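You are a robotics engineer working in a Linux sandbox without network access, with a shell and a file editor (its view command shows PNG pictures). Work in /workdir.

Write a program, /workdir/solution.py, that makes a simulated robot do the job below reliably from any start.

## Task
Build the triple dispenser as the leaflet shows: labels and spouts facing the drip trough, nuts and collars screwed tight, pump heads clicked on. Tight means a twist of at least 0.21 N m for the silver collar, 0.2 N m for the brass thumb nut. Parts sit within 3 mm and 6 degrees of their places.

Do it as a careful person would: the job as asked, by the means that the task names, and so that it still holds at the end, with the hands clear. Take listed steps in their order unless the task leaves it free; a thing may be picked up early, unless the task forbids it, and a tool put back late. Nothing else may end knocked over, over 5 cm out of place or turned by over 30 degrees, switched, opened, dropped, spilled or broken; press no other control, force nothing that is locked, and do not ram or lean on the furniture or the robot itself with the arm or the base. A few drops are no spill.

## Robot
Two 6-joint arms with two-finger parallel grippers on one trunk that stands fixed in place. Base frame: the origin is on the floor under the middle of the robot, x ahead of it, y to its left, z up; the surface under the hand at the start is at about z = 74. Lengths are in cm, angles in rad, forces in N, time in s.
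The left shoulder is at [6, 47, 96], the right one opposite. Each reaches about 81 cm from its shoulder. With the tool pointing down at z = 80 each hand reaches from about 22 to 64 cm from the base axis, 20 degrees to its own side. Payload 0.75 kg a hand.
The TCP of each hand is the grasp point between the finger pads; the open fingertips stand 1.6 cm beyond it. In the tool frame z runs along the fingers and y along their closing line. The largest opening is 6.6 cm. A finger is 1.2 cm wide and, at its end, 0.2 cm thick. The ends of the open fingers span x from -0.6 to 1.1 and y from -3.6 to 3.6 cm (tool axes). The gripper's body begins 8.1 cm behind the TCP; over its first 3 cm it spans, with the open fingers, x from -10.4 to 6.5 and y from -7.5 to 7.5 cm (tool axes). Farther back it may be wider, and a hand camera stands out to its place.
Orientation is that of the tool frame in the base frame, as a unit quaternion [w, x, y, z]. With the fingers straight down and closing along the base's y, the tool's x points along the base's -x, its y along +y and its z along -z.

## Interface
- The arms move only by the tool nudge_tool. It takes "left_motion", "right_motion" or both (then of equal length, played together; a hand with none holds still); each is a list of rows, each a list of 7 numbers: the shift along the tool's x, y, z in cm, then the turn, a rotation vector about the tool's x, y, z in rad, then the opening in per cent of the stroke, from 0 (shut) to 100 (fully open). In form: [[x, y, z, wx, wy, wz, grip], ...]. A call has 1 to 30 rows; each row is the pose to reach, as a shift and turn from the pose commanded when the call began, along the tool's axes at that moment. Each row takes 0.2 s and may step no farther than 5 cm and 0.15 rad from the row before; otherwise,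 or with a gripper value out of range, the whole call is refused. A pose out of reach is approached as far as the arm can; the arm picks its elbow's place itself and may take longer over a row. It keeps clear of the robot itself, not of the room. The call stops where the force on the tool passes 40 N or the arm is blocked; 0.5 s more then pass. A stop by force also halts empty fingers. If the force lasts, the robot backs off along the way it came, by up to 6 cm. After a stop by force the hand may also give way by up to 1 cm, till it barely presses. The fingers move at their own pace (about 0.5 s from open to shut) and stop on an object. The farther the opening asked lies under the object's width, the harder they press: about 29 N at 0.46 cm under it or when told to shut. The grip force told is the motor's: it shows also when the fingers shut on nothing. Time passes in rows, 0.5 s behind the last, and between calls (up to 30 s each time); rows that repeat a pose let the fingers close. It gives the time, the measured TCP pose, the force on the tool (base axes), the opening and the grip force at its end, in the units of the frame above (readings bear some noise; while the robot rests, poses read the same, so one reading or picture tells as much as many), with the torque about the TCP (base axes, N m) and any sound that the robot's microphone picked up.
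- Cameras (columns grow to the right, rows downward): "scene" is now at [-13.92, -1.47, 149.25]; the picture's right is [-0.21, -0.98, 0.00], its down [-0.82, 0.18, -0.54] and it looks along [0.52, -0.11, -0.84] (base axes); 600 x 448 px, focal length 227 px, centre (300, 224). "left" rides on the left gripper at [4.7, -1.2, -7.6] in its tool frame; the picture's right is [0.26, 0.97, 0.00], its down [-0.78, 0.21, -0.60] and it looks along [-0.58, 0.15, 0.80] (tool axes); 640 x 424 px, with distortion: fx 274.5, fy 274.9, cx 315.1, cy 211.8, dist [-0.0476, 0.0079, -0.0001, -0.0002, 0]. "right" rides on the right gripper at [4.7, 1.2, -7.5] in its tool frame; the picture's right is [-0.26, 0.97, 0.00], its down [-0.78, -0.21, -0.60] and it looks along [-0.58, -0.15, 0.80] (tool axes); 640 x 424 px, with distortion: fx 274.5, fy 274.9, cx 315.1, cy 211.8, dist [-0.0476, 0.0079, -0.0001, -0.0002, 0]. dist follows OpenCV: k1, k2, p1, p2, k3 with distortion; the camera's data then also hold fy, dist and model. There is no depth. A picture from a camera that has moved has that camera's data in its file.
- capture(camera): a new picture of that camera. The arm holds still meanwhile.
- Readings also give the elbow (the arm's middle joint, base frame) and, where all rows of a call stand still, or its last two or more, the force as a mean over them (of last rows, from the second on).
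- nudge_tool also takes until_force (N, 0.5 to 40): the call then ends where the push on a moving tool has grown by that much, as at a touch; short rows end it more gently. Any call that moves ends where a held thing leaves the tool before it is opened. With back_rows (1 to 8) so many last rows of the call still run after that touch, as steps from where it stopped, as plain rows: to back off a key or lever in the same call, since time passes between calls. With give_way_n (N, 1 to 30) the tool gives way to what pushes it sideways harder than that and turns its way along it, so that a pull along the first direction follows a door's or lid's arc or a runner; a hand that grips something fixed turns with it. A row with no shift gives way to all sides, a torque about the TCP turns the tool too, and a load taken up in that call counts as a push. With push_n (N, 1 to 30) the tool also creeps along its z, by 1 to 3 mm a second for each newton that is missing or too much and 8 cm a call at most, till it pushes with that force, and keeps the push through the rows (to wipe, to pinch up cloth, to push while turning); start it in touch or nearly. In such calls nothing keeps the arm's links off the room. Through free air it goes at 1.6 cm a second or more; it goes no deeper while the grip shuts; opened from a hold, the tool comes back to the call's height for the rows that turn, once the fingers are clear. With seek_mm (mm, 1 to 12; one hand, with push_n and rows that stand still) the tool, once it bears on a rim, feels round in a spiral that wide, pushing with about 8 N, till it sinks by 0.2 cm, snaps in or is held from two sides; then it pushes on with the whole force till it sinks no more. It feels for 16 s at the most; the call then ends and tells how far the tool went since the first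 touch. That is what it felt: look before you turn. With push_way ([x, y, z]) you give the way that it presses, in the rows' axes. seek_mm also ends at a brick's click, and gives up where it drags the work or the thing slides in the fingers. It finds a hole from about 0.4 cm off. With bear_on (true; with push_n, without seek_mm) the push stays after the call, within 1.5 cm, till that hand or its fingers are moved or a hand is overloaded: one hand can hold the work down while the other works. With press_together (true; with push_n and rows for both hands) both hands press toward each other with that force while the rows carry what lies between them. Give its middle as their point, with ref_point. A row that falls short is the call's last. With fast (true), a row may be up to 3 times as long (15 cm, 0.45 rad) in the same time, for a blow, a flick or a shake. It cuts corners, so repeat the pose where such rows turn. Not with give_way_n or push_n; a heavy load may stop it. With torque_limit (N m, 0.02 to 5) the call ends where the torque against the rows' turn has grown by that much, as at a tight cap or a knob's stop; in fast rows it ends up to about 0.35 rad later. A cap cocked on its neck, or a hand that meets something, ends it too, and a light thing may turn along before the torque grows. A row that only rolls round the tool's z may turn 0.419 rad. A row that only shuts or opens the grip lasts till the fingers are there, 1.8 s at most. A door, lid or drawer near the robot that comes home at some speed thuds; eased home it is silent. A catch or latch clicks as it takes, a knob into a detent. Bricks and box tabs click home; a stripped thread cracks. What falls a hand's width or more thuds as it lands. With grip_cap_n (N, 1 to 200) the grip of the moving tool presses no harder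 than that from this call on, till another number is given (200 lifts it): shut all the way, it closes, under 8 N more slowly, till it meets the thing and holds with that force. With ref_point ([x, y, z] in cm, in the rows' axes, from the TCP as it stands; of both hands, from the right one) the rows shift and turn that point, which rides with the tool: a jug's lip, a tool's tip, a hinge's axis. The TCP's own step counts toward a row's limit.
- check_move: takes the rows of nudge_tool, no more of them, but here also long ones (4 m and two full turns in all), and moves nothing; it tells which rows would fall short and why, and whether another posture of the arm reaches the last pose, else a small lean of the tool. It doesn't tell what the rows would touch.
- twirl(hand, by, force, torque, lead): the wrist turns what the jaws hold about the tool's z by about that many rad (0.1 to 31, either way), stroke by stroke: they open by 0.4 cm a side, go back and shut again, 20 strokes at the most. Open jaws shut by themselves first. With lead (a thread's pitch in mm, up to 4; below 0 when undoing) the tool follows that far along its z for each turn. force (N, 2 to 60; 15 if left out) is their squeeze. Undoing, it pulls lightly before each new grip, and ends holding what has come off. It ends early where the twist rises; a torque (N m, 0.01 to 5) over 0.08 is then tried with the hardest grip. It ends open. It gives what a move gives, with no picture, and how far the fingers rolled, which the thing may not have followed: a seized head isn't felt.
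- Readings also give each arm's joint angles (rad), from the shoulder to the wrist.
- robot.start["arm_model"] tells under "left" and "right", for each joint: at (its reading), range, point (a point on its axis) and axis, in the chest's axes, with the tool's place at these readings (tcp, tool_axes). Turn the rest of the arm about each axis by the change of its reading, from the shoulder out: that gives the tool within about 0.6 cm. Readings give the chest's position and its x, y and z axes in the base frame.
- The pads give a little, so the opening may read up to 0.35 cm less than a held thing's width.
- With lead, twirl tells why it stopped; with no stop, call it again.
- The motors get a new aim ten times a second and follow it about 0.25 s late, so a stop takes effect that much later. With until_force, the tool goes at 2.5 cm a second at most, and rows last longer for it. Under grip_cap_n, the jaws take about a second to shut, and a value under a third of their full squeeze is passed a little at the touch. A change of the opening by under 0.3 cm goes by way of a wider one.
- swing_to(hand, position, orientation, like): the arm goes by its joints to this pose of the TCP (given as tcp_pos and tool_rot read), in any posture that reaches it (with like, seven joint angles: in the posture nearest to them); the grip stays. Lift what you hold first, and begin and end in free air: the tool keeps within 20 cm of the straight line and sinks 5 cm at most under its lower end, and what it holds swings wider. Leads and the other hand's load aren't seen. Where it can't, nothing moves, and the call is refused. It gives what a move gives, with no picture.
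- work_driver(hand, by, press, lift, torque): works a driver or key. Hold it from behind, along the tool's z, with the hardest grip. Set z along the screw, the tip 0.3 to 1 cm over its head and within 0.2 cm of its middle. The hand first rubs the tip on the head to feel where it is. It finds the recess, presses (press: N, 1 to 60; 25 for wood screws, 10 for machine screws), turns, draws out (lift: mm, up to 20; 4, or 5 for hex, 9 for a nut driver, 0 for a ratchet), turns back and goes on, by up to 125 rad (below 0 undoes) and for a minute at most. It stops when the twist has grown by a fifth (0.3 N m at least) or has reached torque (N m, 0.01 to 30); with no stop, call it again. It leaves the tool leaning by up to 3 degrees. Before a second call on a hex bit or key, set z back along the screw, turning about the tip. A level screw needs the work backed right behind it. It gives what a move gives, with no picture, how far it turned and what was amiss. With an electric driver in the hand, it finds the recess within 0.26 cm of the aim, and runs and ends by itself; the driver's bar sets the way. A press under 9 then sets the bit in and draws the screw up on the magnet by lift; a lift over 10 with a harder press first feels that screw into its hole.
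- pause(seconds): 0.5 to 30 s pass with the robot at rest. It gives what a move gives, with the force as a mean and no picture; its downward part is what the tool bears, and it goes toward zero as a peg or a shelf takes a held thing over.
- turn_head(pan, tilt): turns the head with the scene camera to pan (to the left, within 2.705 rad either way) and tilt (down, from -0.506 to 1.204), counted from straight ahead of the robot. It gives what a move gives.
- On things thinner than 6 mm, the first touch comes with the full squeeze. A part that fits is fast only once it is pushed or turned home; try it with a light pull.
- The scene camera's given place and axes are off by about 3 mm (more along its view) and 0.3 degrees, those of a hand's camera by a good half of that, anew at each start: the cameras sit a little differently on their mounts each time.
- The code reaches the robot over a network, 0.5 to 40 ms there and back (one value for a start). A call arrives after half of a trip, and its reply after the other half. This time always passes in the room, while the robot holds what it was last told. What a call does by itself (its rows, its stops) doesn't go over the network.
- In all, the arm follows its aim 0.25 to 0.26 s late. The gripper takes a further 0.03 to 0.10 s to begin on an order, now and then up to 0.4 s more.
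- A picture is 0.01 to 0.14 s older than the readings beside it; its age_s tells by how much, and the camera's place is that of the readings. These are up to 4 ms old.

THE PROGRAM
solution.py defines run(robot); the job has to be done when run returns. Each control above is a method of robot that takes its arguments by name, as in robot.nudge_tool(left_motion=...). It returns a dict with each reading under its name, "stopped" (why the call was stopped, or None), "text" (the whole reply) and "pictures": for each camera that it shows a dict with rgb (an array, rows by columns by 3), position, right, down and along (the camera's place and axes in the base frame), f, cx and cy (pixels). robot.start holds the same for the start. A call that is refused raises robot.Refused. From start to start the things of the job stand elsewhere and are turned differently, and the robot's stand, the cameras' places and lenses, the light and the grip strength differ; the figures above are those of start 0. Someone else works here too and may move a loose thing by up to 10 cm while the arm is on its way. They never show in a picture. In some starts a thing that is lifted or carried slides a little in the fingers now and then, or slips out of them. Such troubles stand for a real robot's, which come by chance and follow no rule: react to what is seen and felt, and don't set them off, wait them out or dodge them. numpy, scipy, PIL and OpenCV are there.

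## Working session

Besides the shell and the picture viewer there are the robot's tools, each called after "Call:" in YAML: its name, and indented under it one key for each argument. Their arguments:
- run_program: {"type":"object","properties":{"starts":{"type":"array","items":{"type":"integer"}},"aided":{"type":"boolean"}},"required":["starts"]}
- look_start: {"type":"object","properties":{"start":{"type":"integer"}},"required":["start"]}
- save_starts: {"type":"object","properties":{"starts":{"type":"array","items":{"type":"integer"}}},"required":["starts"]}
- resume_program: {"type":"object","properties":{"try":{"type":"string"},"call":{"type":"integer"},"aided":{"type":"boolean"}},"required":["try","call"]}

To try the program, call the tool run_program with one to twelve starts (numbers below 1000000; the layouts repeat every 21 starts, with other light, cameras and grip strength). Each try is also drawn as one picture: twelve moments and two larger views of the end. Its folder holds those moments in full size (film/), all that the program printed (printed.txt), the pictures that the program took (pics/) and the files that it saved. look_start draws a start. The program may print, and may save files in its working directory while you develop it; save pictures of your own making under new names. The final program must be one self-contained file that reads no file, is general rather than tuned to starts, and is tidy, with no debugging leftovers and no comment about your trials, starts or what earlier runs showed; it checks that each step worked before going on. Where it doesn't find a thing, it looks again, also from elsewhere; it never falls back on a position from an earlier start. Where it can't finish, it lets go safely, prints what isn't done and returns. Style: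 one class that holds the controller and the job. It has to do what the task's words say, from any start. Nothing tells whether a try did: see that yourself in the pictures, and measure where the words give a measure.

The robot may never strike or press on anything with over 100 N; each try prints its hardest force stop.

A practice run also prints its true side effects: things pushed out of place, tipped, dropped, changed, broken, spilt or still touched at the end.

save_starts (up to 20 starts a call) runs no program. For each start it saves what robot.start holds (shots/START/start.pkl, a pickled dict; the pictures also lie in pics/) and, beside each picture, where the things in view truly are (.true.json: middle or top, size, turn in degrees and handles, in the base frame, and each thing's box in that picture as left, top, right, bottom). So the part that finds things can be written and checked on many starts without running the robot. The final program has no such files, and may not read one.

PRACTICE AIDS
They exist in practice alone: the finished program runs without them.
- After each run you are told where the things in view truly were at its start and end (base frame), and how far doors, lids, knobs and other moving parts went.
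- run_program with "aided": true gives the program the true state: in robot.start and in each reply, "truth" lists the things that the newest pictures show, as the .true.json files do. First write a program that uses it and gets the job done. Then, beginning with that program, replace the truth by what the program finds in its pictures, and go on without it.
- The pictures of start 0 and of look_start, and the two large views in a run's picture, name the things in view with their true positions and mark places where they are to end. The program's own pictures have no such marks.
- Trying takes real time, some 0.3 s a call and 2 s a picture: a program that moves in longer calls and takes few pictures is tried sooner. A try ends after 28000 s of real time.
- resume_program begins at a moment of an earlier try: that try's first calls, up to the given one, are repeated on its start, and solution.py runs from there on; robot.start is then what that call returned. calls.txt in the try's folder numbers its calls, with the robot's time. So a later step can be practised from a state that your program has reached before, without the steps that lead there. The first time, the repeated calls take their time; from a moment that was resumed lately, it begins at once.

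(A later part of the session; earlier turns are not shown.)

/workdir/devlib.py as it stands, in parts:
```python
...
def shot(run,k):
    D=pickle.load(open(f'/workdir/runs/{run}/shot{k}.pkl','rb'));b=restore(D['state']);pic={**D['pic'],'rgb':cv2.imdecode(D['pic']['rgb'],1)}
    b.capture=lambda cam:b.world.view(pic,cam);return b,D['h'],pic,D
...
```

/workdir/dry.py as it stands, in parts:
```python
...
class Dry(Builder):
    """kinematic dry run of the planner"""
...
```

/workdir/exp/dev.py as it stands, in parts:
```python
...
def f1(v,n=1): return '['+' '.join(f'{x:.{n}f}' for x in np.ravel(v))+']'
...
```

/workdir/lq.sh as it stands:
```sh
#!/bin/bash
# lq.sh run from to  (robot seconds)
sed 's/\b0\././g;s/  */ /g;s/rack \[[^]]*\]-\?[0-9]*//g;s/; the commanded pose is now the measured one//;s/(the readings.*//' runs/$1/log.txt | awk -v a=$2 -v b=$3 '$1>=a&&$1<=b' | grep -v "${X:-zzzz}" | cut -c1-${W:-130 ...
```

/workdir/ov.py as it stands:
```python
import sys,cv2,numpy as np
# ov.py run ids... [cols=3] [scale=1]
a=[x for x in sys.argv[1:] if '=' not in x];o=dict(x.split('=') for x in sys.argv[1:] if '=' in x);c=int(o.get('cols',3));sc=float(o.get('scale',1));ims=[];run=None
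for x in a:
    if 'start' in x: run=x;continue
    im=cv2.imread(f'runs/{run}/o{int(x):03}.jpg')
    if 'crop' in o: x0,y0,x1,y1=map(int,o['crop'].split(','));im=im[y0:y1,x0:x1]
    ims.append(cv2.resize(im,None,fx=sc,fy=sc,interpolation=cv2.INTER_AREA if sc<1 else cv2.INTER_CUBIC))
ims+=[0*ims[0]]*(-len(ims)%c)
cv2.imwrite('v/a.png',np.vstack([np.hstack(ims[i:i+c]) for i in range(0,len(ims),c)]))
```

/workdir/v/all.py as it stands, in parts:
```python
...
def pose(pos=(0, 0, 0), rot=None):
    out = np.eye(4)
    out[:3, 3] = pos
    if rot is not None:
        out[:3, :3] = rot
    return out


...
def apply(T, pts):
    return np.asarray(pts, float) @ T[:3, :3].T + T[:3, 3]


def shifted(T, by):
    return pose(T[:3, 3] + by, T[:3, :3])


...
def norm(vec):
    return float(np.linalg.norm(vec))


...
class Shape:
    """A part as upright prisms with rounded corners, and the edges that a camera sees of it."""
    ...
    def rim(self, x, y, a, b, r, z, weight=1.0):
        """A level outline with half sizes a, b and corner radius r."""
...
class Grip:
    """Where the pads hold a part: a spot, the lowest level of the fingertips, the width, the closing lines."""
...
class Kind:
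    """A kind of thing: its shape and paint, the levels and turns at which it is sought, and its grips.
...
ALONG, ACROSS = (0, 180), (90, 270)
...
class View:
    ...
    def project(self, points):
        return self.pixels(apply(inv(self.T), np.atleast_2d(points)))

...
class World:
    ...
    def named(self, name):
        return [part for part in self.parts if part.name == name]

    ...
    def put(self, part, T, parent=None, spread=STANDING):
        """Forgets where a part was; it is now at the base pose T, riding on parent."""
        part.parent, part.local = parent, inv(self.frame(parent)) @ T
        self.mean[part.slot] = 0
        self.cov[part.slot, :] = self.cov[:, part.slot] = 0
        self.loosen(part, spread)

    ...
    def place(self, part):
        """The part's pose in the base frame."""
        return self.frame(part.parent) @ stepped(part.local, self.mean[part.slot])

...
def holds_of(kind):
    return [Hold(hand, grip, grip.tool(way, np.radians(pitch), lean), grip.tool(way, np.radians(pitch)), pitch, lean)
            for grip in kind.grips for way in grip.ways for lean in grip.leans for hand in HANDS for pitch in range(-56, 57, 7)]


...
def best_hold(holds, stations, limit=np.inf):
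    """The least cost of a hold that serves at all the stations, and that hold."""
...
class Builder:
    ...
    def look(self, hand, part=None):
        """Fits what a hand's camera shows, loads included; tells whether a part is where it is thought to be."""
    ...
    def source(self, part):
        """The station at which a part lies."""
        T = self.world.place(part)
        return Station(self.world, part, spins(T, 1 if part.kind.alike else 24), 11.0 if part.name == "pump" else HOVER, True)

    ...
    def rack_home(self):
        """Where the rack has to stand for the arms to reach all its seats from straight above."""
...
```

Call:
run_program:
  starts: [18,19,2,10,16]
  aided: true

```text
start 18: the program ran to its end; ended at 120 s after 76 calls; force stops 0; side effects: none; picture: runs/017_start18/film.png
truly, at the start (base frame, cm): dispenser rack middle [53.1, -0.2, 80.2], turned -89.0 degrees; shampoo bottle middle [36.2, 48.1, 80.3], turned 83.0 degrees; white pump middle [64.7, -25.9, 81.5], turned 86.0 degrees; conditioner bottle middle [56.2, 20.7, 80.3], turned 52.0 degrees; white pump middle [64.3, -31.3, 81.5], turned 86.0 degrees; body wash bottle middle [48.5, 39.3, 80.3], turned 166.0 degrees; white pump middle [63.9, -36.8, 81.5], turned 86.0 degrees; spacer sleeve middle [46.3, 28.2, 78.3], turned 61.0 degrees; spacer sleeve middle [41.6, 39.1, 78.3], turned 113.0 degrees; lock bar middle [64.6, 3.9, 75.6], turned -89.0 degrees; drip trough middle [36.2, 1.8, 75.3], turned 62.0 degrees; drip grid middle [34.5, -29.4, 75.7], turned -99.0 degrees; silver collar middle [55.9, -27.6, 74.9], turned 71.0 degrees; black pump head middle [52.9, -20.7, 75.0], turned 38.0 degrees; silver collar middle [31.9, -12.4, 74.9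], turned -9.0 degrees; black pump head middle [49.4, -33.2, 75.0], turned 21.0 degrees
truly, at the end (base frame, cm): dispenser rack middle [53.1, -0.2, 80.2], turned -89.0 degrees; shampoo bottle middle [36.2, 48.1, 80.3], turned 83.0 degrees; white pump middle [64.7, -25.9, 81.5], turned 86.0 degrees; conditioner bottle middle [56.2, 20.7, 80.3], turned 52.0 degrees; white pump middle [64.3, -31.3, 81.5], turned 86.0 degrees; body wash bottle middle [48.5, 39.3, 80.3], turned 166.0 degrees; white pump middle [63.9, -36.8, 81.5], turned 86.0 degrees; spacer sleeve middle [46.3, 28.2, 78.3], turned 61.0 degrees; spacer sleeve middle [41.6, 39.1, 78.3], turned 113.0 degrees; lock bar middle [64.6, 3.9, 75.6], turned -89.0 degrees; drip trough middle [36.2, 1.8, 75.3], turned 62.0 degrees; drip grid middle [34.5, -29.4, 75.7], turned -99.0 degrees; silver collar middle [55.9, -27.6, 74.9], turned 71.0 degrees; black pump head middle [52.9, -20.7, 75.0], turned 38.0 degrees; silver collar middle [31.9, -12.4, 74.9], turned -9.0 degrees; black pump head middle [49.4, -33.2, 75.0], turned 21.0 degrees
FAIL no rest hold FAIL no hold at 3.5 FAIL no hold at 7 FAIL no hold at 12 <the left arm has no free way> <the left arm has no free way> <the left arm has no free way> <the left arm has no free way> <the left arm has no free way> <the left arm has no free way> FAIL the left arm has no free way FAIL the left arm has no free way | anchors 2 real 231 cpu 24

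start 19: the program ran to its end; ended at 374 s after 267 calls; force stops 0; side effects: none; picture: runs/017_start19/film.png
truly, at the start (base frame, cm): dispenser rack middle [43.6, -7.5, 80.2], turned -89.0 degrees; shampoo bottle middle [44.1, 16.2, 80.3], turned 159.0 degrees; white pump middle [60.6, -29.2, 81.5], turned 86.0 degrees; conditioner bottle middle [28.5, 15.2, 80.3], turned -17.0 degrees; white pump middle [60.2, -34.7, 81.5], turned 86.0 degrees; body wash bottle middle [51.4, 39.1, 80.3], turned -96.0 degrees; white pump middle [59.8, -40.1, 81.5], turned 86.0 degrees; spacer sleeve middle [33.4, 26.2, 78.3], turned 97.0 degrees; spacer sleeve middle [37.8, 33.6, 78.3], turned 74.0 degrees; lock bar middle [55.4, -8.9, 75.6], turned -86.0 degrees; drip trough middle [31.6, -6.6, 75.3], turned -88.0 degrees; drip grid middle [27.4, -38.5, 75.7], turned -87.0 degrees; silver collar middle [32.4, -21.2, 74.9], turned 23.0 degrees; black pump head middle [51.4, -55.4, 75.0], turned 90.0 degrees; silver collar middle [37.1, -28.8, 74.9], turned -111.0 degrees; black pump head middle [39.7, -39.2, 75.0], turned -22.0 degrees
truly, at the end (base frame, cm): dispenser rack middle [43.4, -8.2, 80.2], turned -90.0 degrees; shampoo bottle middle [44.1, 16.2, 80.3], turned 159.0 degrees; white pump middle [60.6, -29.2, 81.5], turned 86.0 degrees; conditioner bottle middle [28.5, 15.2, 80.3], turned -17.0 degrees; white pump middle [60.2, -34.7, 81.5], turned 86.0 degrees; body wash bottle middle [51.4, 39.1, 80.3], turned -96.0 degrees; white pump middle [59.8, -40.1, 81.5], turned 86.0 degrees; spacer sleeve middle [33.4, 26.2, 78.3], turned 97.0 degrees; spacer sleeve middle [37.8, 33.6, 78.3], turned 74.0 degrees; lock bar middle [55.4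, -9.2, 75.6], turned -86.0 degrees; drip trough middle [31.6, -6.6, 75.3], turned -88.0 degrees; drip grid middle [27.4, -38.5, 75.7], turned -87.0 degrees; silver collar middle [32.4, -21.2, 74.9], turned 23.0 degrees; black pump head middle [51.4, -55.4, 75.0], turned 90.0 degrees; silver collar middle [37.1, -28.8, 74.9], turned -111.0 degrees; black pump head middle [39.7, -39.2, 75.0], turned -22.0 degrees
FAIL no rest hold <the nut slipped from the fingers> seek:nut nu | anchors 9 real 664 cpu 38

start 2: the program ran to its end; ended at 388 s after 270 calls; force stops 0; side effects: none; picture: runs/017_start2/film.png
truly, at the start (base frame, cm): dispenser rack middle [45.8, 6.7, 80.2], turned -92.0 degrees; shampoo bottle middle [44.2, 28.6, 80.3], turned 175.0 degrees; white pump middle [57.2, -14.6, 81.5], turned 82.0 degrees; conditioner bottle middle [58.2, 43.2, 80.3], turned 165.0 degrees; white pump middle [56.4, -20.1, 81.5], turned 82.0 degrees; body wash bottle middle [34.2, 28.5, 80.3], turned -122.0 degrees; white pump middle [55.7, -25.5, 81.5], turned 82.0 degrees; spacer sleeve middle [29.8, 39.5, 78.3], turned 125.0 degrees; spacer sleeve middle [48.8, 34.8, 78.3], turned 105.0 degrees; lock bar middle [58.4, 7.3, 75.6], turned -83.0 degrees; drip trough middle [33.4, 2.4, 75.3], turned -97.0 degrees; drip grid middle [32.1, -29.1, 75.7], turned -77.0 degrees; silver collar middle [26.7, 17.1, 74.9], turned 23.0 degrees; black pump head middle [51.4, -35.2, 75.0], turned 160.0 degrees; silver collar middle [47.8, -12.3, 74.9], turned -115.0 degrees; black pump head middle [40.2, -41.1, 75.0], turned -60.0 degrees
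truly, at the end (base frame, cm): dispenser rack middle [46.0, 7.5, 80.2], turned -93.0 degrees; shampoo bottle middle [44.2, 28.6, 80.3], turned 175.0 degrees; conditioner bottle middle [58.2, 43.2, 80.3], turned 165.0 degrees; body wash bottle middle [34.3, 28.7, 80.3], turned -122.0 degrees; spacer sleeve middle [29.8, 39.5, 78.3], turned 125.0 degrees; spacer sleeve middle [48.8, 34.8, 78.3], turned 105.0 degrees; lock bar middle [58.0, 7.2, 75.6], turned -82.0 degrees; drip trough middle [33.4, 2.4, 75.3], turned -97.0 degrees; drip grid middle [32.1, -29.1, 75.7], turned -77.0 degrees; silver collar middle [26.7, 17.1, 74.9], turned 23.0 degrees; black pump head middle [51.4, -35.2, 75.0], turned 160.0 degrees; silver collar middle [47.8, -12.3, 74.9], turned -115.0 degrees; black pump head middle [40.2, -41.1, 75.0], turned -60.0 degrees; black pump head middle [42.2, -32.3, 75.0], turned -44.0 degrees; brass thumb nut middle [50.1, 39.9, 74.7], turned -46.0 degrees; brass thumb nut middle [49.0, 20.2, 86.0], turned 33.0 degrees
FAIL no rest hold ~ ~ nu | anchors 7 real 738 cpu 37

start 10: the program ran to its end; ended at 364 s after 252 calls; force stops 0; side effects: none; picture: runs/017_start10/film.png
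truly, at the start (base frame, cm): dispenser rack middle [47.2, -5.2, 80.2], turned 95.0 degrees; shampoo bottle middle [32.3, 8.2, 80.3], turned -169.0 degrees; white pump middle [57.5, -33.6, 81.5], turned 87.0 degrees; conditioner bottle middle [46.9, 38.6, 80.3], turned 30.0 degrees; white pump middle [57.3, -39.1, 81.5], turned 87.0 degrees; body wash bottle middle [51.4, 16.7, 80.3], turned 114.0 degrees; white pump middle [57.0, -44.6, 81.5], turned 87.0 degrees; spacer sleeve middle [46.3, 30.2, 78.3], turned 118.0 degrees; spacer sleeve middle [37.5, 38.3, 78.3], turned 128.0 degrees; lock bar middle [63.7, -2.3, 75.6], turned -85.0 degrees; drip trough middle [32.6, -8.1, 75.3], turned -87.0 degrees; drip grid middle [31.9, -39.8, 75.7], turned 109.0 degrees; silver collar middle [42.5, -31.4, 74.9], turned 172.0 degrees; black pump head middle [72.2, -28.1, 75.0], turned -98.0 degrees; silver collar middle [26.9, -5.4, 74.9], turned 176.0 degrees; black pump head middle [30.2, -24.0, 75.0], turned 137.0 degrees
truly, at the end (base frame, cm): dispenser rack middle [47.2, -5.8, 80.2], turned 95.0 degrees; shampoo bottle middle [32.3, 8.2, 80.3], turned -169.0 degrees; white pump middle [57.5, -33.6, 81.5], turned 87.0 degrees; conditioner bottle middle [46.9, 38.6, 80.3], turned 30.0 degrees; white pump middle [57.3, -39.1, 81.5], turned 87.0 degrees; body wash bottle middle [51.4, 16.7, 80.3], turned 114.0 degrees; white pump middle [57.0, -44.6, 81.5], turned 87.0 degrees; spacer sleeve middle [46.3, 30.2, 78.3], turned 118.0 degrees; spacer sleeve middle [37.5, 38.3, 78.3], turned 128.0 degrees; lock bar middle [61.0, -4.1, 75.6], turned -86.0 degrees; drip trough middle [32.6, -8.1, 75.3], turned -87.0 degrees; drip grid middle [31.9, -39.8, 75.7], turned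 109.0 degrees; silver collar middle [42.5, -31.4, 74.9], turned 172.0 degrees; black pump head middle [72.2, -28.1, 75.0], turned -98.0 degrees; silver collar middle [26.9, -5.4, 74.9], turned 176.0 degrees; black pump head middle [30.2, -24.0, 75.0], turned 137.0 degrees
FAIL no hold at 3.5 FAIL no hold at 7 >nu nu | anchors 8 real 677 cpu 38

start 16: the program ran to its end; ended at 405 s after 274 calls; force stops 0; side effects: none; picture: runs/017_start16/film.png
truly, at the start (base frame, cm): dispenser rack middle [42.3, -12.2, 80.2], turned -100.0 degrees; shampoo bottle middle [51.6, 12.0, 80.3], turned 67.0 degrees; white pump middle [58.8, -29.8, 81.5], turned 98.0 degrees; conditioner bottle middle [31.8, 19.7, 80.3], turned 101.0 degrees; white pump middle [59.6, -35.3, 81.5], turned 98.0 degrees; body wash bottle middle [41.7, 14.5, 80.3], turned 9.0 degrees; white pump middle [60.3, -40.7, 81.5], turned 98.0 degrees; spacer sleeve middle [33.2, 27.9, 78.3], turned 68.0 degrees; spacer sleeve middle [43.3, 22.5, 78.3], turned 94.0 degrees; lock bar middle [59.5, -8.0, 75.6], turned -90.0 degrees; drip trough middle [29.5, -9.0, 75.3], turned 95.0 degrees; drip grid middle [37.8, -55.9, 75.7], turned 165.0 degrees; silver collar middle [38.1, -33.8, 74.9], turned -159.0 degrees; black pump head middle [33.0, -44.3, 75.0], turned -104.0 degrees; silver collar middle [51.1, -36.9, 74.9], turned 141.0 degrees; black pump head middle [60.4, -53.1, 75.0], turned 36.0 degrees
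truly, at the end (base frame, cm): dispenser rack middle [42.0, -12.6, 80.2], turned -101.0 degrees; shampoo bottle middle [51.6, 12.0, 80.3], turned 67.0 degrees; white pump middle [58.8, -29.8, 81.5], turned 98.0 degrees; conditioner bottle middle [31.8, 19.7, 80.3], turned 101.0 degrees; white pump middle [59.6, -35.3, 81.5], turned 98.0 degrees; body wash bottle middle [41.7, 14.5, 80.3], turned 9.0 degrees; white pump middle [60.3, -40.7, 81.5], turned 98.0 degrees; spacer sleeve middle [33.2, 27.9, 78.3], turned 68.0 degrees; spacer sleeve middle [43.3, 22.5, 78.3], turned 94.0 degrees; lock bar middle [60.8, -7.4, 75.6], turned -91.0 degrees; drip trough middle [29.5, -9.0, 75.3], turned 95.0 degrees; drip grid middle [37.8, -55.9, 75.7], turned 165.0 degrees; silver collar middle [38.1, -33.8, 74.9], turned -159.0 degrees; black pump head middle [33.0, -44.3, 75.0], turned -104.0 degrees; silver collar middle [51.1, -36.9, 74.9], turned 141.0 degrees; black pump head middle [60.4, -53.1, 75.0], turned 36.0 degrees
FAIL the fingers do not get around the rest FAIL the fingers do not get around the bar >nu nu | anchors 12 real 720 cpu 40
```

```bash
cd /workdir; for s in 10 19 2 16; do echo == $s; grep -v "   #" runs/017_start$s/log.txt | sed 's/\b0\././g;s/  */ /g;s/; the comm.*//;s/^ *[0-9]* c[0-9]* //' | awk '/fit nut/{exit} {print}' | grep -v "NEW\|width\|^in \|stock" | cut -c1-100; done; grep -h NEW runs/017_start19/log.txt | cut -c1-250
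```

```text
== 10
grasp rest right 28 1 2.0 [63.9 -2.3 74.0]
TRUE bar [64.1, -1.5, 75.6] -85.0 [75.4, 75.9] F [-5.8 -3.6 2.3]
moved [-3.23 -2.44 -.02]
TRUE bar [61.0, -4.0, 75.6] -86.0 [75.4, 75.9] F [6.0 5.7 -3.2]
TRUE bar [60.9, -4.0, 75.6] -86.0 [75.4, 75.9] F [5.6 2.6 -3.2]
FAIL no hold at 3.5
FAIL no hold at 7
grasp bar right 14 3 3.5 [61.3 -4.2 75.4]
TRUE bar [60.9, -4.0, 75.6] -86.0 [75.4, 75.9] F [-8.5 -3.7 2.0]
TRUE bar [61.1, -4.1, 76.8] -86.0 [75.0, 78.6] F [9.6 5.2 -5.0]
TRUE bar [61.2, -4.1, 77.0] -87.0 [74.9, 79.0] F [9.6 5.2 -5.0]
TRUE bar [61.1, -4.0, 75.7] -86.0 [75.4, 76.1] F [1.1 .2 .7]
TRUE bar [61.0, -4.1, 75.6] -86.0 [75.4, 75.9] F [6.4 2.3 -2.0]
== 19
FAIL no rest hold
grasp bar right 7 3 .3 [55.5 -8.7 75.3]
TRUE bar [55.5, -8.9, 75.7] -86.0 [75.4, 75.9] F [4.4 3.1 1.1]
TRUE bar [55.4, -9.0, 77.9] -86.0 [77.6, 78.1] F [2.5 1.7 -5.0]
TRUE bar [55.4, -8.9, 78.0] -86.0 [77.8, 78.3] F [2.5 1.7 -5.0]
TRUE bar [55.4, -9.1, 75.6] -86.0 [75.4, 75.9] F [-7.1 -5.1 2.5]
TRUE bar [55.5, -9.0, 75.6] -86.0 [75.4, 75.9] F [1.2 1.0 -2.0]
grasp bar right 7 4 .3 [55.6 -8.8 75.4]
TRUE bar [55.5, -9.0, 75.6] -86.0 [75.4, 75.9] F [2.6 1.8 .0]
TRUE bar [55.3, -9.2, 77.5] -86.0 [77.2, 77.9] F [2.6 1.5 -4.9]
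TRUE bar [55.3, -9.2, 77.7] -86.0 [77.4, 78.1] F [2.6 1.5 -4.9]
TRUE bar [55.4, -9.2, 75.7] -86.0 [75.4, 75.9] F [-6.4 -4.1 3.5]
TRUE bar [55.5, -9.1, 75.6] -86.0 [75.4, 75.9] F [1.2 .7 -3.3]
grasp bar right 0 5 .0 [55.5 -8.9 75.4]
TRUE bar [55.4, -9.1, 75.7] -86.0 [75.4, 75.9] F [-5.5 -4.1 .1]
TRUE bar [55.3, -9.2, 76.8] -86.0 [75.0, 78.5] F [4.1 2.3 -4.6]
TRUE bar [55.3, -9.2, 76.8] -86.0 [75.0, 78.7] F [4.1 2.3 -4.6]
TRUE bar [55.5, -9.1, 75.6] -86.0 [75.4, 75.9] F [-5.0 -3.2 1.3]
TRUE bar [55.4, -9.2, 75.6] -86.0 [75.4, 75.9] F [1.6 .5 -2.3]
== 2
FAIL no rest hold
grasp bar left 14 3 .7 [58.0 7.7 75.4]
TRUE bar [58.3, 7.3, 75.6] -82.0 [75.4, 75.9] F [9.9 -4.3 1.2]
TRUE bar [58.4, 7.3, 77.8] -82.0 [77.6, 78.1] F [7.4 -3.9 -4.2]
TRUE bar [58.6, 7.2, 78.3] -82.0 [78.0, 78.6] F [7.4 -3.9 -4.2]
TRUE bar [58.3, 7.3, 75.7] -83.0 [75.5, 76.0] F [-6.7 3.3 -1.6]
TRUE bar [58.3, 7.3, 75.6] -83.0 [75.4, 75.9] F [1.4 -.5 -2.8]
grasp bar left 7 4 .3 [57.9 7.6 75.4]
TRUE bar [58.2, 7.3, 75.6] -82.0 [75.4, 75.9] F [-2.3 1.5 .8]
TRUE bar [58.3, 7.2, 77.9] -82.0 [77.7, 78.2] F [3.7 -3.5 -3.9]
TRUE bar [58.3, 7.2, 78.1] -82.0 [77.8, 78.4] F [3.7 -3.5 -3.9]
TRUE bar [58.3, 7.3, 75.6] -82.0 [75.4, 75.9] F [1.9 -.8 4.4]
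TRUE bar [58.2, 7.4, 75.6] -82.0 [75.4, 75.9] F [6.7 -3.7 -2.8]
grasp bar left 7 5 .3 [57.8 7.8 75.4]
TRUE bar [58.2, 7.3, 75.6] -82.0 [75.4, 75.9] F [-4.9 2.5 3.3]
TRUE bar [58.0, 7.3, 76.8] -82.0 [75.0, 78.6] F [6.2 -3.1 -3.3]
TRUE bar [58.0, 7.4, 76.9] -82.0 [75.0, 78.8] F [6.2 -3.1 -3.3]
TRUE bar [58.0, 7.2, 75.6] -82.0 [75.4, 75.9] F [-.9 .1 2.8]
TRUE bar [58.0, 7.2, 75.6] -82.0 [75.4, 75.9] F [4.1 -3.1 -2.8]
== 16
grasp rest right 21 1 1.2 [59.1 -7.8 74.0]
FAIL the fingers do not get around the rest
grasp bar right 28 3 2.0 [59.2 -7.8 75.4]
FAIL the fingers do not get around the bar
grasp bar right 7 4 3.0 [60.0 -7.5 75.4]
TRUE bar [60.3, -7.5, 75.6] -90.0 [75.4, 75.9] F [5.3 3.2 1.9]
TRUE bar [60.4, -7.5, 77.1] -90.0 [74.9, 79.2] F [.7 .3 -5.1]
TRUE bar [60.5, -7.5, 77.3] -90.0 [74.8, 79.7] F [.7 .3 -5.1]
TRUE bar [60.4, -7.5, 75.8] -91.0 [75.4, 76.2] F [-6.7 -3.1 3.4]
TRUE bar [60.5, -7.5, 75.6] -90.0 [75.4, 75.9] F [10.3 6.0 -.6]
grasp bar right 0 5 2.8 [60.3 -7.4 75.4]
TRUE bar [60.5, -7.5, 75.6] -90.0 [75.4, 75.9] F [-5.5 -2.8 1.4]
TRUE bar [60.3, -7.6, 76.6] -91.0 [75.0, 78.1] F [1.9 .7 -5.0]
TRUE bar [60.4, -7.6, 76.7] -91.0 [75.0, 78.3] F [1.9 .7 -5.0]
TRUE bar [60.7, -7.5, 75.7] -91.0 [75.4, 76.1] F [-8.0 -4.5 1.0]
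TRUE bar [60.8, -7.4, 75.6] -91.0 [75.4, 75.9] F [1.4 .5 -2.9]
    4 c2   NEW nudge_tool left joints allow a turn about the tool's z of: [2.618, -3.491]
    8 c5   NEW nudge_tool right joints allow a turn about the tool's z of: [3.491, -2.618]
  372 c264   NEW twirl fingers rolled: 0.454
  372 c264   NEW twirl strokes: 2
  372 c264   NEW twirl stopped: the twist at the wrist rose to the torque asked for
```

```bash
cd /workdir; for s in 19 10 2 16; do echo == $s; sed 's/\b0\././g;s/  */ /g;s/; the comm.*one//;s/^ *[0-9]* c[0-9]* //;s/stopped in row \([0-9]*\) (\w* hand): /r\1 /' runs/017_start$s/log.txt | awk '/== screw/{f=1} f' | grep -v "NEW\|^#\|width" | tr '\n' ' ' | sed 's/! tor=/\n/g;s/STAIRS/\nSTAIRS/g;s/TEXT/\nTEXT/' | cut -c1-420; echo; done
```

```text
== 19
== screw nut 
.18 /14 F [-2 -3 3] M0.07 rolled 5.49 sum 5.5 in [.17 .03 1.87] > [.21 .08 1.71] w 2.46 
.18 /14 F [0 -1 -0] M0.05 rolled 5.49 sum 11.0 in [.07 .03 1.83] > [.14 .08 1.71] w 2.51 
.18 /14 F [-1 -1 0] M0.02 rolled 5.50 sum 16.5 in [.14 .02 1.56] > [.23 .16 1.48] w 2.43 
.18 /14 F [3 2 -1] M0.00 rolled 5.50 sum 22.0 in [.12 .03 1.76] > [.23 .24 1.64] w 2.5 
.18 /14 F [2 2 0] M0.00 rolled 5.49 sum 27.5 in [.09 .01 1.86] > [.15 .28 1.78] w 2.41 
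.18 /14 F [2 1 0] M0.03 rolled 5.49 sum 33.0 in [-.05 -.07 1.99] > [-.04 .37 2.01] w 2.21 
.18 /29 r29 the torque grew by the amount asked F [1 0 0] M-.06 rolled 5.34 sum 38.3 in [-.04 -.33 1.82] > [-.27 .26 1.77] w 1.84 
.27 /14 r7 the torque grew by F [1 1 0] M-.05 rolled .25 sum 38.6 in [-.12 -.59 1.80] > [-.54 -.70 1.83] w 1.96 
STAIRS -.000/-.14 .003/-.24 .025/-.22 .052/-.26 .061/-.20 .095/-.16 .108/-.18 .139/-.15 .159/-.14 .179/-.11 .194/-.17 .221/-.09 .246/-.08 .263/-.05 .292/-.05 .305/-.04 .325/-.02 .342/-.09 .354/-.14 .374/-.17 .385/-.23 .404/-.28 .421/-.30 .440/-.30 w 2.44 
STAIRS -.014/.06 -.032/.03 -.049/.09 -.058/.14 -.082/.12 -.092/.21 -.106/.25 -.124/.36 -.148/.25 -.161/.29 -.184/.29 -.199/.32 -.225/.25 -.250/.22 w 2.43 ! twirl the twist at the wrist rose to the torque asked for 
TEXT ['fingers rolled: .454', 'strokes: 2', 'stopped: the twist at the wrist rose to the torque asked for'] == end 

== 10
== screw nut 
.18 /14 F [-3 -2 4] M0.00 rolled 5.49 sum 5.5 in [.18 .02 1.58] > [.15 .03 1.51] w 2.45 
.18 /14 F [-1 -1 -0] M0.04 rolled 5.49 sum 11.0 in [.16 -.00 1.82] > [.39 .26 1.73] w 2.48 
.18 /14 F [3 3 -2] M0.05 rolled 5.49 sum 16.5 in [.17 .01 1.72] > [.15 .41 1.68] w 2.39 
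.18 /14 F [-0 0 -1] M0.06 rolled 5.49 sum 22.0 in [.03 .01 1.75] > [.11 .49 1.68] w 2.35 
.18 /14 F [2 2 -1] M0.00 rolled 5.49 sum 27.5 in [.04 -.16 2.01] > [.08 .50 1.96] w 2.19 
.18 /14 F [0 -2 1] M0.00 rolled 5.49 sum 32.9 in [-.01 -.38 1.88] > [.00 -.27 1.80] w 2.4 
.18 /29 F [3 1 1] M0.02 rolled 5.49 sum 38.4 in [-.21 -.46 1.96] > [.04 -.41 1.90] w 2.41 
.18 /29 r9 the torque grew by the amount asked F [0 1 1] M-.26 rolled 1.44 sum 39.9 in [.06 -.50 1.76] > [-.19 -.13 1.72] w 2.41 
.27 /14 r7 the torque grew by F [2 1 1] M-.14 rolled .24 sum 40.1 in [.10 -.07 1.91] > [.20 -.04 1.88] w 2.41 
STAIRS .000/-.15 -.001/-.25 .013/-.40 .029/-.41 .054/-.36 .074/-.37 .096/-.34 .116/-.35 .141/-.30 .167/-.29 .190/-.29 .211/-.27 .229/-.21 .259/-.24 .284/-.16 .299/-.18 .327/-.12 .344/-.14 .359/-.14 .378/-.19 .396/-.23 .412/-.22 .426/-.31 .438/-.32 w 2.43 
STAIRS -.001/.09 -.010/.19 -.026/.25 -.043/.30 -.057/.32 -.081/.31 -.096/.25 -.121/.33 -.140/.29 -.162/.30 -.185/.33 -.203/.25 -.220/.27 -.241/.29 w 2.43 ! twirl the twist at the wrist rose to the torque asked for 
TEXT ['fingers rolled: .122', 'strokes: 2', 'stopped: the twist at the wrist rose to the torque asked for'] == end 

== 2
== screw nut 
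.18 /14 F [-1 1 6] M0.03 rolled 5.49 sum 5.5 in [.24 .08 1.89] > [.15 .17 1.76] w 2.44 
.18 /14 F [-1 0 -0] M0.02 rolled 5.48 sum 11.0 in [.06 .11 1.82] > [.12 .18 1.74] w 2.45 
.18 /14 F [-2 1 1] M0.04 rolled 5.48 sum 16.5 in [.21 .10 1.79] > [.37 .29 1.69] w 2.44 
.18 /14 F [2 1 -1] M0.02 rolled 5.50 sum 21.9 in [.14 .11 2.09] > [-.01 .45 2.00] w 2.42 
.18 /14 F [2 -0 -0] M0.01 rolled 5.50 sum 27.4 in [-.06 .14 2.00] > [-.25 .63 1.87] w 2.37 
.18 /14 F [1 0 0] M0.01 rolled 5.48 sum 32.9 in [.05 .21 2.02] > [-.30 .81 1.89] w 2.27 
.18 /29 r27 the torque grew by the amount asked F [-3 3 0] M-.24 rolled 4.83 sum 37.8 in [.18 .27 1.94] > [-1.09 1.01 1.83] w 2.15 
.27 /14 r4 the torque grew by F [-1 0 -0] M-.06 rolled .10 sum 37.9 in [-.47 .49 1.79] > [-.43 .58 1.78] w 2.5 
STAIRS .005/-.17 .009/-.32 .024/-.33 .049/-.35 .058/-.35 .081/-.35 .102/-.33 .121/-.34 .128/-.46 .149/-.44 .170/-.41 .198/-.38 .220/-.37 .239/-.33 .285/-.16 .291/-.27 .303/-.38 .332/-.24 .355/-.22 .371/-.27 .391/-.31 .410/-.29 .426/-.31 .440/-.34 w 2.41 
STAIRS -.002/.12 -.006/.33 -.023/.28 -.041/.31 -.064/.30 -.082/.33 -.108/.34 -.121/.34 -.141/.31 -.172/.28 -.193/.28 -.209/.28 -.231/.22 -.263/.20 w 2.41 ! twirl the twist at the wrist rose to the torque asked for 
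TEXT ['fingers rolled: .75', 'strokes: 2', 'stopped: the twist at the wrist rose to the torque asked for'] == end 

== 16
== screw nut 
.18 /14 F [-2 -2 3] M0.05 rolled 5.49 sum 5.5 in [.15 .02 1.85] > [.08 .01 1.73] w 2.46 
.18 /14 F [-2 -1 -0] M0.05 rolled 5.49 sum 11.0 in [.05 .00 1.63] > [.11 .03 1.54] w 2.5 
.18 /14 F [-3 -4 4] M0.04 rolled 5.49 sum 16.5 in [.16 .02 1.69] > [.16 .07 1.62] w 2.45 
.18 /14 F [-3 -2 1] M0.06 rolled 5.49 sum 22.0 in [.15 .01 1.73] > [.30 .17 1.59] w 2.5 
.18 /14 F [-2 -1 -0] M0.01 rolled 5.49 sum 27.5 in [.10 -.00 1.70] > [.31 .26 1.62] w 2.44 
.18 /14 F [1 0 0] M-.02 rolled 5.49 sum 32.9 in [.11 .01 1.72] > [.16 .18 1.69] w 2.5 
.18 /29 r26 the torque grew by the amount asked F [-0 -0 1] M-.02 rolled 4.62 sum 37.6 in [.22 .01 1.82] > [.04 .50 1.80] w 2.48 
.27 /14 r14 the torque grew by F [2 2 0] M-.16 rolled .64 sum 38.2 in [.15 .17 1.89] > [-.30 .27 1.88] w 2.34 
STAIRS .006/-.18 .025/-.17 .041/-.13 .069/-.13 .094/-.09 .116/-.08 .133/-.10 .167/-.05 .182/-.03 .207/-.04 .222/.00 .245/-.06 .258/-.09 .273/-.12 .291/-.10 .301/-.21 .323/-.21 .331/-.25 .350/-.30 .367/-.31 .393/-.34 .407/-.28 .431/-.30 .450/-.26 w 2.5 
STAIRS -.009/.07 -.032/.08 -.041/.10 -.072/.02 -.092/.05 -.114/.02 -.135/.04 -.144/.07 -.165/.07 -.188/.09 -.199/.20 -.217/.23 -.229/.20 -.245/.30 w 2.47 ! twirl the twist at the wrist rose to the torque asked for 
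TEXT ['fingers rolled: .192', 'strokes: 2', 'stopped: the twist at the wrist rose to the torque asked for'] == end 
```

```bash
cd /workdir; ./lq.sh 017_start16 40 140 | grep -v "NEW\|TRUE" | head -24; sed 's/\b0\././g;s/  */ /g;s/rack \[[^]]*\]-\?[0-9]*//g' runs/017_start19/log.txt | awk '/fit nut/{f=1} f' | head -22 | cut -c1-150; python3 ov.py 017_start16 15 17 cols=2
```

```text
 58 c34 #14 r bar [-.38 .14 -.03]-0 
 62 c37 #15 r NOT SEEN bar [-1.05 -.33 -.03]-1 
 70 c43 FAIL the fingers do not get around the rest
 73 c45 grasp bar right 28 3 2.0 [59.2 -7.8 75.4]
 78 c47 #16 r bar [-.32 -.04 -.02]0 
 80 c49 #17 r bar [-.31 -.04 -.02]0 
 100 c59 FAIL the fingers do not get around the bar
 104 c61 grasp bar right 7 4 3.0 [60.0 -7.5 75.4]
 106 c64 #18 r bar [-.26 .03 -.02]0 
 110 c66 #19 r bar [-.27 .00 -.03]0 
 116 c71 width 4.34 22.8
 116 c71 in [.27 -.00 .69]
 128 c83 #25 r bar [-.21 .14 -.02]-0 
 128 c83 grasp bar right 0 5 2.8 [60.3 -7.4 75.4]
 131 c86 #26 r bar [-.21 .15 -.03]-1 
 134 c88 #27 r bar [-.22 .17 -.03]-1 
 135 c89 width 4.4 23.1
 135 c89 in [.25 -.00 .70]
 138 c100 == fit nut
 138 c100 grasp nut right 7 0 .3 [31.4 8.2 74.0]
 146 c102 #38 r nut - 
 148 c104 #39 r nut - 
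 152 c107 width 2.49 25.1
 153 c108 in [.24 -.00 .99]
 155 c109 ! /15 stopped in row 7 (right hand): the held thing left the tool; the commanded pose is now the measured one F [-5 -6 -1] M-.01
 155 c109 TROUBLE the nut slipped from the fingers
 158 c111 == seek nut
 158 c111 found [31.4 8.2 74.0] -
 158 c111 == fit nut
 158 c111 grasp nut right 7 0 .3 [31.4 8.2 74.0]
 161 c114 #40 r nut - 
 164 c116 #41 r nut - 
 168 c119 width 2.44 25.2
 169 c120 in [.26 -.00 1.00]
 176 c123 #42 l nut -  [.33 .39 2.29][.7 -1.4 .0]
 176 c124 #43 r nut -  [.36 .28 2.02][.7 -2.2 .0]
 183 c130 #44 l nut -  [-.00 -.04 1.80][-.2 -.1 .0]
 183 c131 #45 r nut -  [-.00 -.03 1.79][-.1 -.1 .0]
 186 c132 lower .81 [.13 .12 .86][.2 -.4 .0] F [0 0 1]
 187 c133 lower .47 [.24 .13 .61][.2 -.4 .0] F [0 0 1]
```

View /workdir/v/a.png

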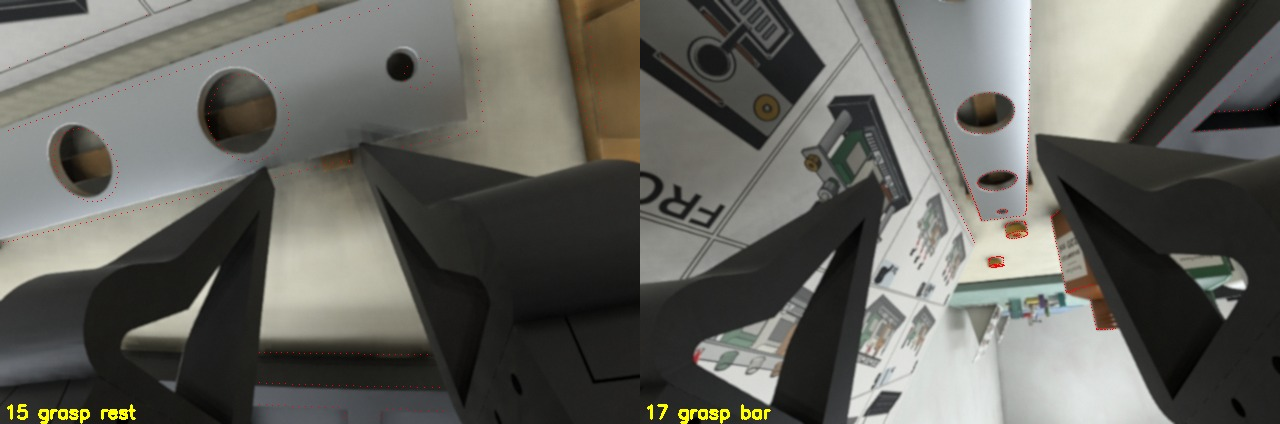

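```bash
cd /workdir; cat > t43.py <<'EOF'
from dry import *
for n in range(20):
    try: b=Dry(n)
    except Exception as e: print(n,e);continue
    W=b.world;bar=W.named('bar')[0];W.put(b.rack,b.rack_home())
    W.parts=[p for p in W.parts if p.name in('bar','rack','stand','pump','leaflet','rest')]
    rest=W.named('rest')[0];out=[]
    def cost(x,leans,slide=0,across=0):
        best=(99,'')
        T0=bar.local
        for sg in(-1,1):
            T=T0@pose((sg*slide,0,0));T=shifted(T,(-across,0,0));bar.local=T
            kind=Kind('bar',bar.shape,'steel',[1.8],2,[Grip((sg*x,0,.3),-.4,4.3,ACROSS,1.6,leans)])
            c,h=best_hold(holds_of(kind),[b.source(bar)])
            if h is not None: best=min(best,(c,f'{c:.0f}{h.hand[0]}{h.pitch}'))
        bar.local=T0
        return best[1] or '--'
    L=(0,-8,8);L2=(0,-8,8,-16,16)
    print(n,f1(W.place(bar)[:2,3],0),'| 3.5:',cost(3.5,L),cost(3.5,L2),'5.5:',cost(5.5,L),cost(5.5,L2),'| end',cost(12.5,L),cost(12.5,L2),'| slid5 3.5:',cost(3.5,L,5),cost(3.5,L2,5),'5.5:',cost(5.5,L,5),cost(5.5,L2,5),'| +across',cost(5.5,L,5,1.8),flush=True)
EOF
python3 t43.py
```

```text
0 [63 -7] | 3.5: -- 7r21 5.5: -- 7r14 | end 4r7 4r7 | slid5 3.5: -- -- 5.5: 5r14 5r14 | +across 3r21
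1 [66 7] | 3.5: -- -- 5.5: -- -- | end -- 7l14 | slid5 3.5: -- -- 5.5: -- 7l14 | +across 5l21
2 [58 7] | 3.5: 2l21 2l21 5.5: 1l14 1l14 | end 0l0 0l0 | slid5 3.5: -- -- 5.5: 1l0 1l0 | +across 0l0
3 [61 -13] | 3.5: 2r28 2r28 5.5: 2r21 2r21 | end 1r7 1r7 | slid5 3.5: -- -- 5.5: 1r7 1r7 | +across 0r0
4 [59 9] | 3.5: 4l14 4l14 5.5: 4l7 4l7 | end 2l21 2l21 | slid5 3.5: -- -- 5.5: 3l28 3l28 | +across 3l28
5 [68 -15] | 3.5: -- -- 5.5: -- 8r28 | end -- 6r7 | slid5 3.5: -- -- 5.5: -- 7r7 | +across 4r14
6 [61 -5] | 3.5: -- 7r21 5.5: 5r28 5r28 | end 2r28 2r28 | slid5 3.5: -- -- 5.5: 3r35 3r35 | +across 2r21
7 [61 9] | 3.5: 2l28 2l28 5.5: 2l21 2l21 | end 0l7 0l7 | slid5 3.5: -- -- 5.5: 1l7 1l7 | +across 0l7
8 [60 -3] | 3.5: -- 7r21 5.5: 7l42 7r14 | end 2l21 2l21 | slid5 3.5: -- -- 5.5: 3l28 3l28 | +across 2l21
9 [64 7] | 3.5: -- -- 5.5: -- 7l21 | end 5l21 5l21 | slid5 3.5: -- -- 5.5: 6l28 6l28 | +across 4l14
10 [64 -2] | 3.5: -- -- 5.5: -- -- | end 6l35 6l35 | slid5 3.5: -- -- 5.5: -- 8l28 | +across 5l28
11 [61 8] | 3.5: 5l28 5l28 5.5: 5l21 5l21 | end 3l7 3l7 | slid5 3.5: -- -- 5.5: 4l7 4l7 | +across 3l28
12 [59 4] | 3.5: 2l28 2l28 5.5: 2l21 2l21 | end 0l7 0l7 | slid5 3.5: -- -- 5.5: 1l7 1l7 | +across 0l7
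13 [62 -3] | 3.5: -- -- 5.5: -- 9l35 | end 2l28 2l28 | slid5 3.5: -- -- 5.5: 3l35 3l35 | +across 2l28
14 [59 -2] | 3.5: -- 7r21 5.5: 5r28 5r28 | end 2l28 2l28 | slid5 3.5: -- -- 5.5: 3l35 3l35 | +across 2l21
15 [62 4] | 3.5: -- -- 5.5: -- 7l21 | end 5l21 5l21 | slid5 3.5: -- -- 5.5: 6l28 6l28 | +across 4l14
16 [60 -8] | 3.5: 4r14 4r14 5.5: 3r21 3r21 | end 3r7 3r7 | slid5 3.5: -- -- 5.5: 1r7 1r7 | +across 1r0
17 [60 -7] | 3.5: 3r35 3r35 5.5: 2r28 2r28 | end 3r7 3r7 | slid5 3.5: -- -- 5.5: 3r0 3r0 | +across 1r7
18 [65 4] | 3.5: -- -- 5.5: -- -- | end 5l28 5l28 | slid5 3.5: -- -- 5.5: -- 7l14 | +across 5l21
19 [55 -9] | 3.5: 1r7 1r7 5.5: 1r7 1r7 | end 0r0 0r0 | slid5 3.5: -- -- 5.5: 1r7 1r7 | +across 0r0
```

```bash
cd /workdir; cat > t43.py <<'EOF'
from dry import *
for n in (0,1,5,6,8,9,10,13,14,15,18):
    b=Dry(n)
    W=b.world;bar=W.named('bar')[0];W.put(b.rack,b.rack_home())
    W.parts=[p for p in W.parts if p.name in('bar','rack','stand','pump','leaflet','rest')]
    rest=W.named('rest')[0];out=[]
    def cost(mk,most=56,slide=0,across=0,thing=bar):
        best=(99,'')
        T0=bar.local
        for sg in(-1,1):
            T=T0@pose((sg*slide,0,0));T=shifted(T,(-across,0,0));bar.local=T
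            kind=Kind('bar',thing.shape,'steel',[1.8],2,mk(sg))
            c,h=best_hold([h for h in holds_of(kind) if h.pitch<=most],[b.source(thing)])
            if h is not None: best=min(best,(c,f'{c:.0f}{h.hand[0]}{h.pitch}'))
        bar.local=T0
        return best[1] or '--'
    al=lambda L:lambda sg:[Grip((sg*3.5,0,.3),-.25,4.55,ALONG,1.4,L)]
    end=lambda L:lambda sg:[Grip((sg*13.4,0,.3),-.5,4.3,ACROSS,1.4,L)]
    blk=lambda sg:[Grip((sg*9.1,y,.8),.25,1.4,ALONG,2,(0,-8,8)) for y in(-2.7,2.7)]
    A=(0,-5,5,-10,10);A2=A+(-15,15)
    print(n,f1(W.place(bar)[:2,3],0),'| along',cost(al(A),28),cost(al(A),35),cost(al(A),42),cost(al(A2),35),'| end',cost(end((0,-6,6))),cost(end((0,-6,6,-12,12))),'| slid along',cost(al(A),28,5,1.5),cost(al(A),35,5,1.5),'| block',cost(blk,thing=rest),flush=True)
EOF
python3 t43.py
```

```text
0 [63 -7] | along 3r28 3r28 3r28 3r28 | end 3r14 3r14 | slid along 1r21 1r21 | block 2r14
1 [66 7] | along -- 7l35 6l42 7l35 | end -- 6l14 | slid along 2l28 2l28 | block 2l21
5 [68 -15] | along 3r28 3r28 3r28 3r28 | end -- -- | slid along 1r21 1r21 | block 2r21
6 [61 -5] | along 3r28 3r28 3r28 3r28 | end 2r21 2r21 | slid along 1r14 1r14 | block 2r14
8 [60 -3] | along 3r28 3r28 3r28 3r28 | end 2l21 2l21 | slid along 1r21 1r21 | block 2r14
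9 [64 7] | along 6l28 3l35 3l35 3l35 | end 4l21 4l21 | slid along 2l21 2l21 | block 2l21
10 [64 -2] | along -- -- 6r42 -- | end 5l35 5l35 | slid along 2r28 2r28 | block 2r28
13 [62 -3] | along -- 4r35 4r35 4r35 | end 2l28 2l28 | slid along 3r28 3r28 | block 5l28
14 [59 -2] | along 4r28 3r35 3r35 3r35 | end 2l21 2l21 | slid along 1r21 1r21 | block 2r14
15 [62 4] | along 6l28 3l35 3l35 3l35 | end 4l21 4l21 | slid along 2l21 2l21 | block 2l21
18 [65 4] | along -- 7l35 6l42 7l35 | end -- 6l14 | slid along 2l28 2l28 | block 2l21
```

```bash
cd /workdir; cat > t44.py <<'EOF'
from devlib import *
ims=[]
for run,k in (('017_start16',14),('017_start10',14),('017_start10',15)):
    b,h,pic,D=shot(run,k);W=b.world;bar=W.named('bar')[0];b.look(h,bar);v=b.view
    T=W.place(bar);im=cv2.resize(np.ascontiguousarray(v.rgb[...,::-1]),None,fx=3,fy=3,interpolation=cv2.INTER_CUBIC)
    S=Shape()
    for x in(-9.1,9.1): S.rim(x,0,.7,3,0,0).rim(x,0,.7,3,0,-1.4)
    for P,c in((S.points,(0,0,255)),(bar.shape.points,(0,255,0))):
        for x,y in((v.project(apply(T,P))+.5)*3-.5).astype(int): cv2.circle(im,(x,y),1,c,-1)
    c=[v.project(apply(T,(x,0,0)))[0] for x in(-9.1,9.1)];c=min(c,key=lambda p:norm(p-(320,130)))*3
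    x0,y0=int(np.clip(c[0]-230,0,1920-460)),int(np.clip(c[1]-250,0,1272-560));ims.append(im[y0:y0+560,x0:x0+460])
cv2.imwrite('v/a.png',np.hstack(ims))
EOF
python3 t44.py
```

```text
(no output)
```

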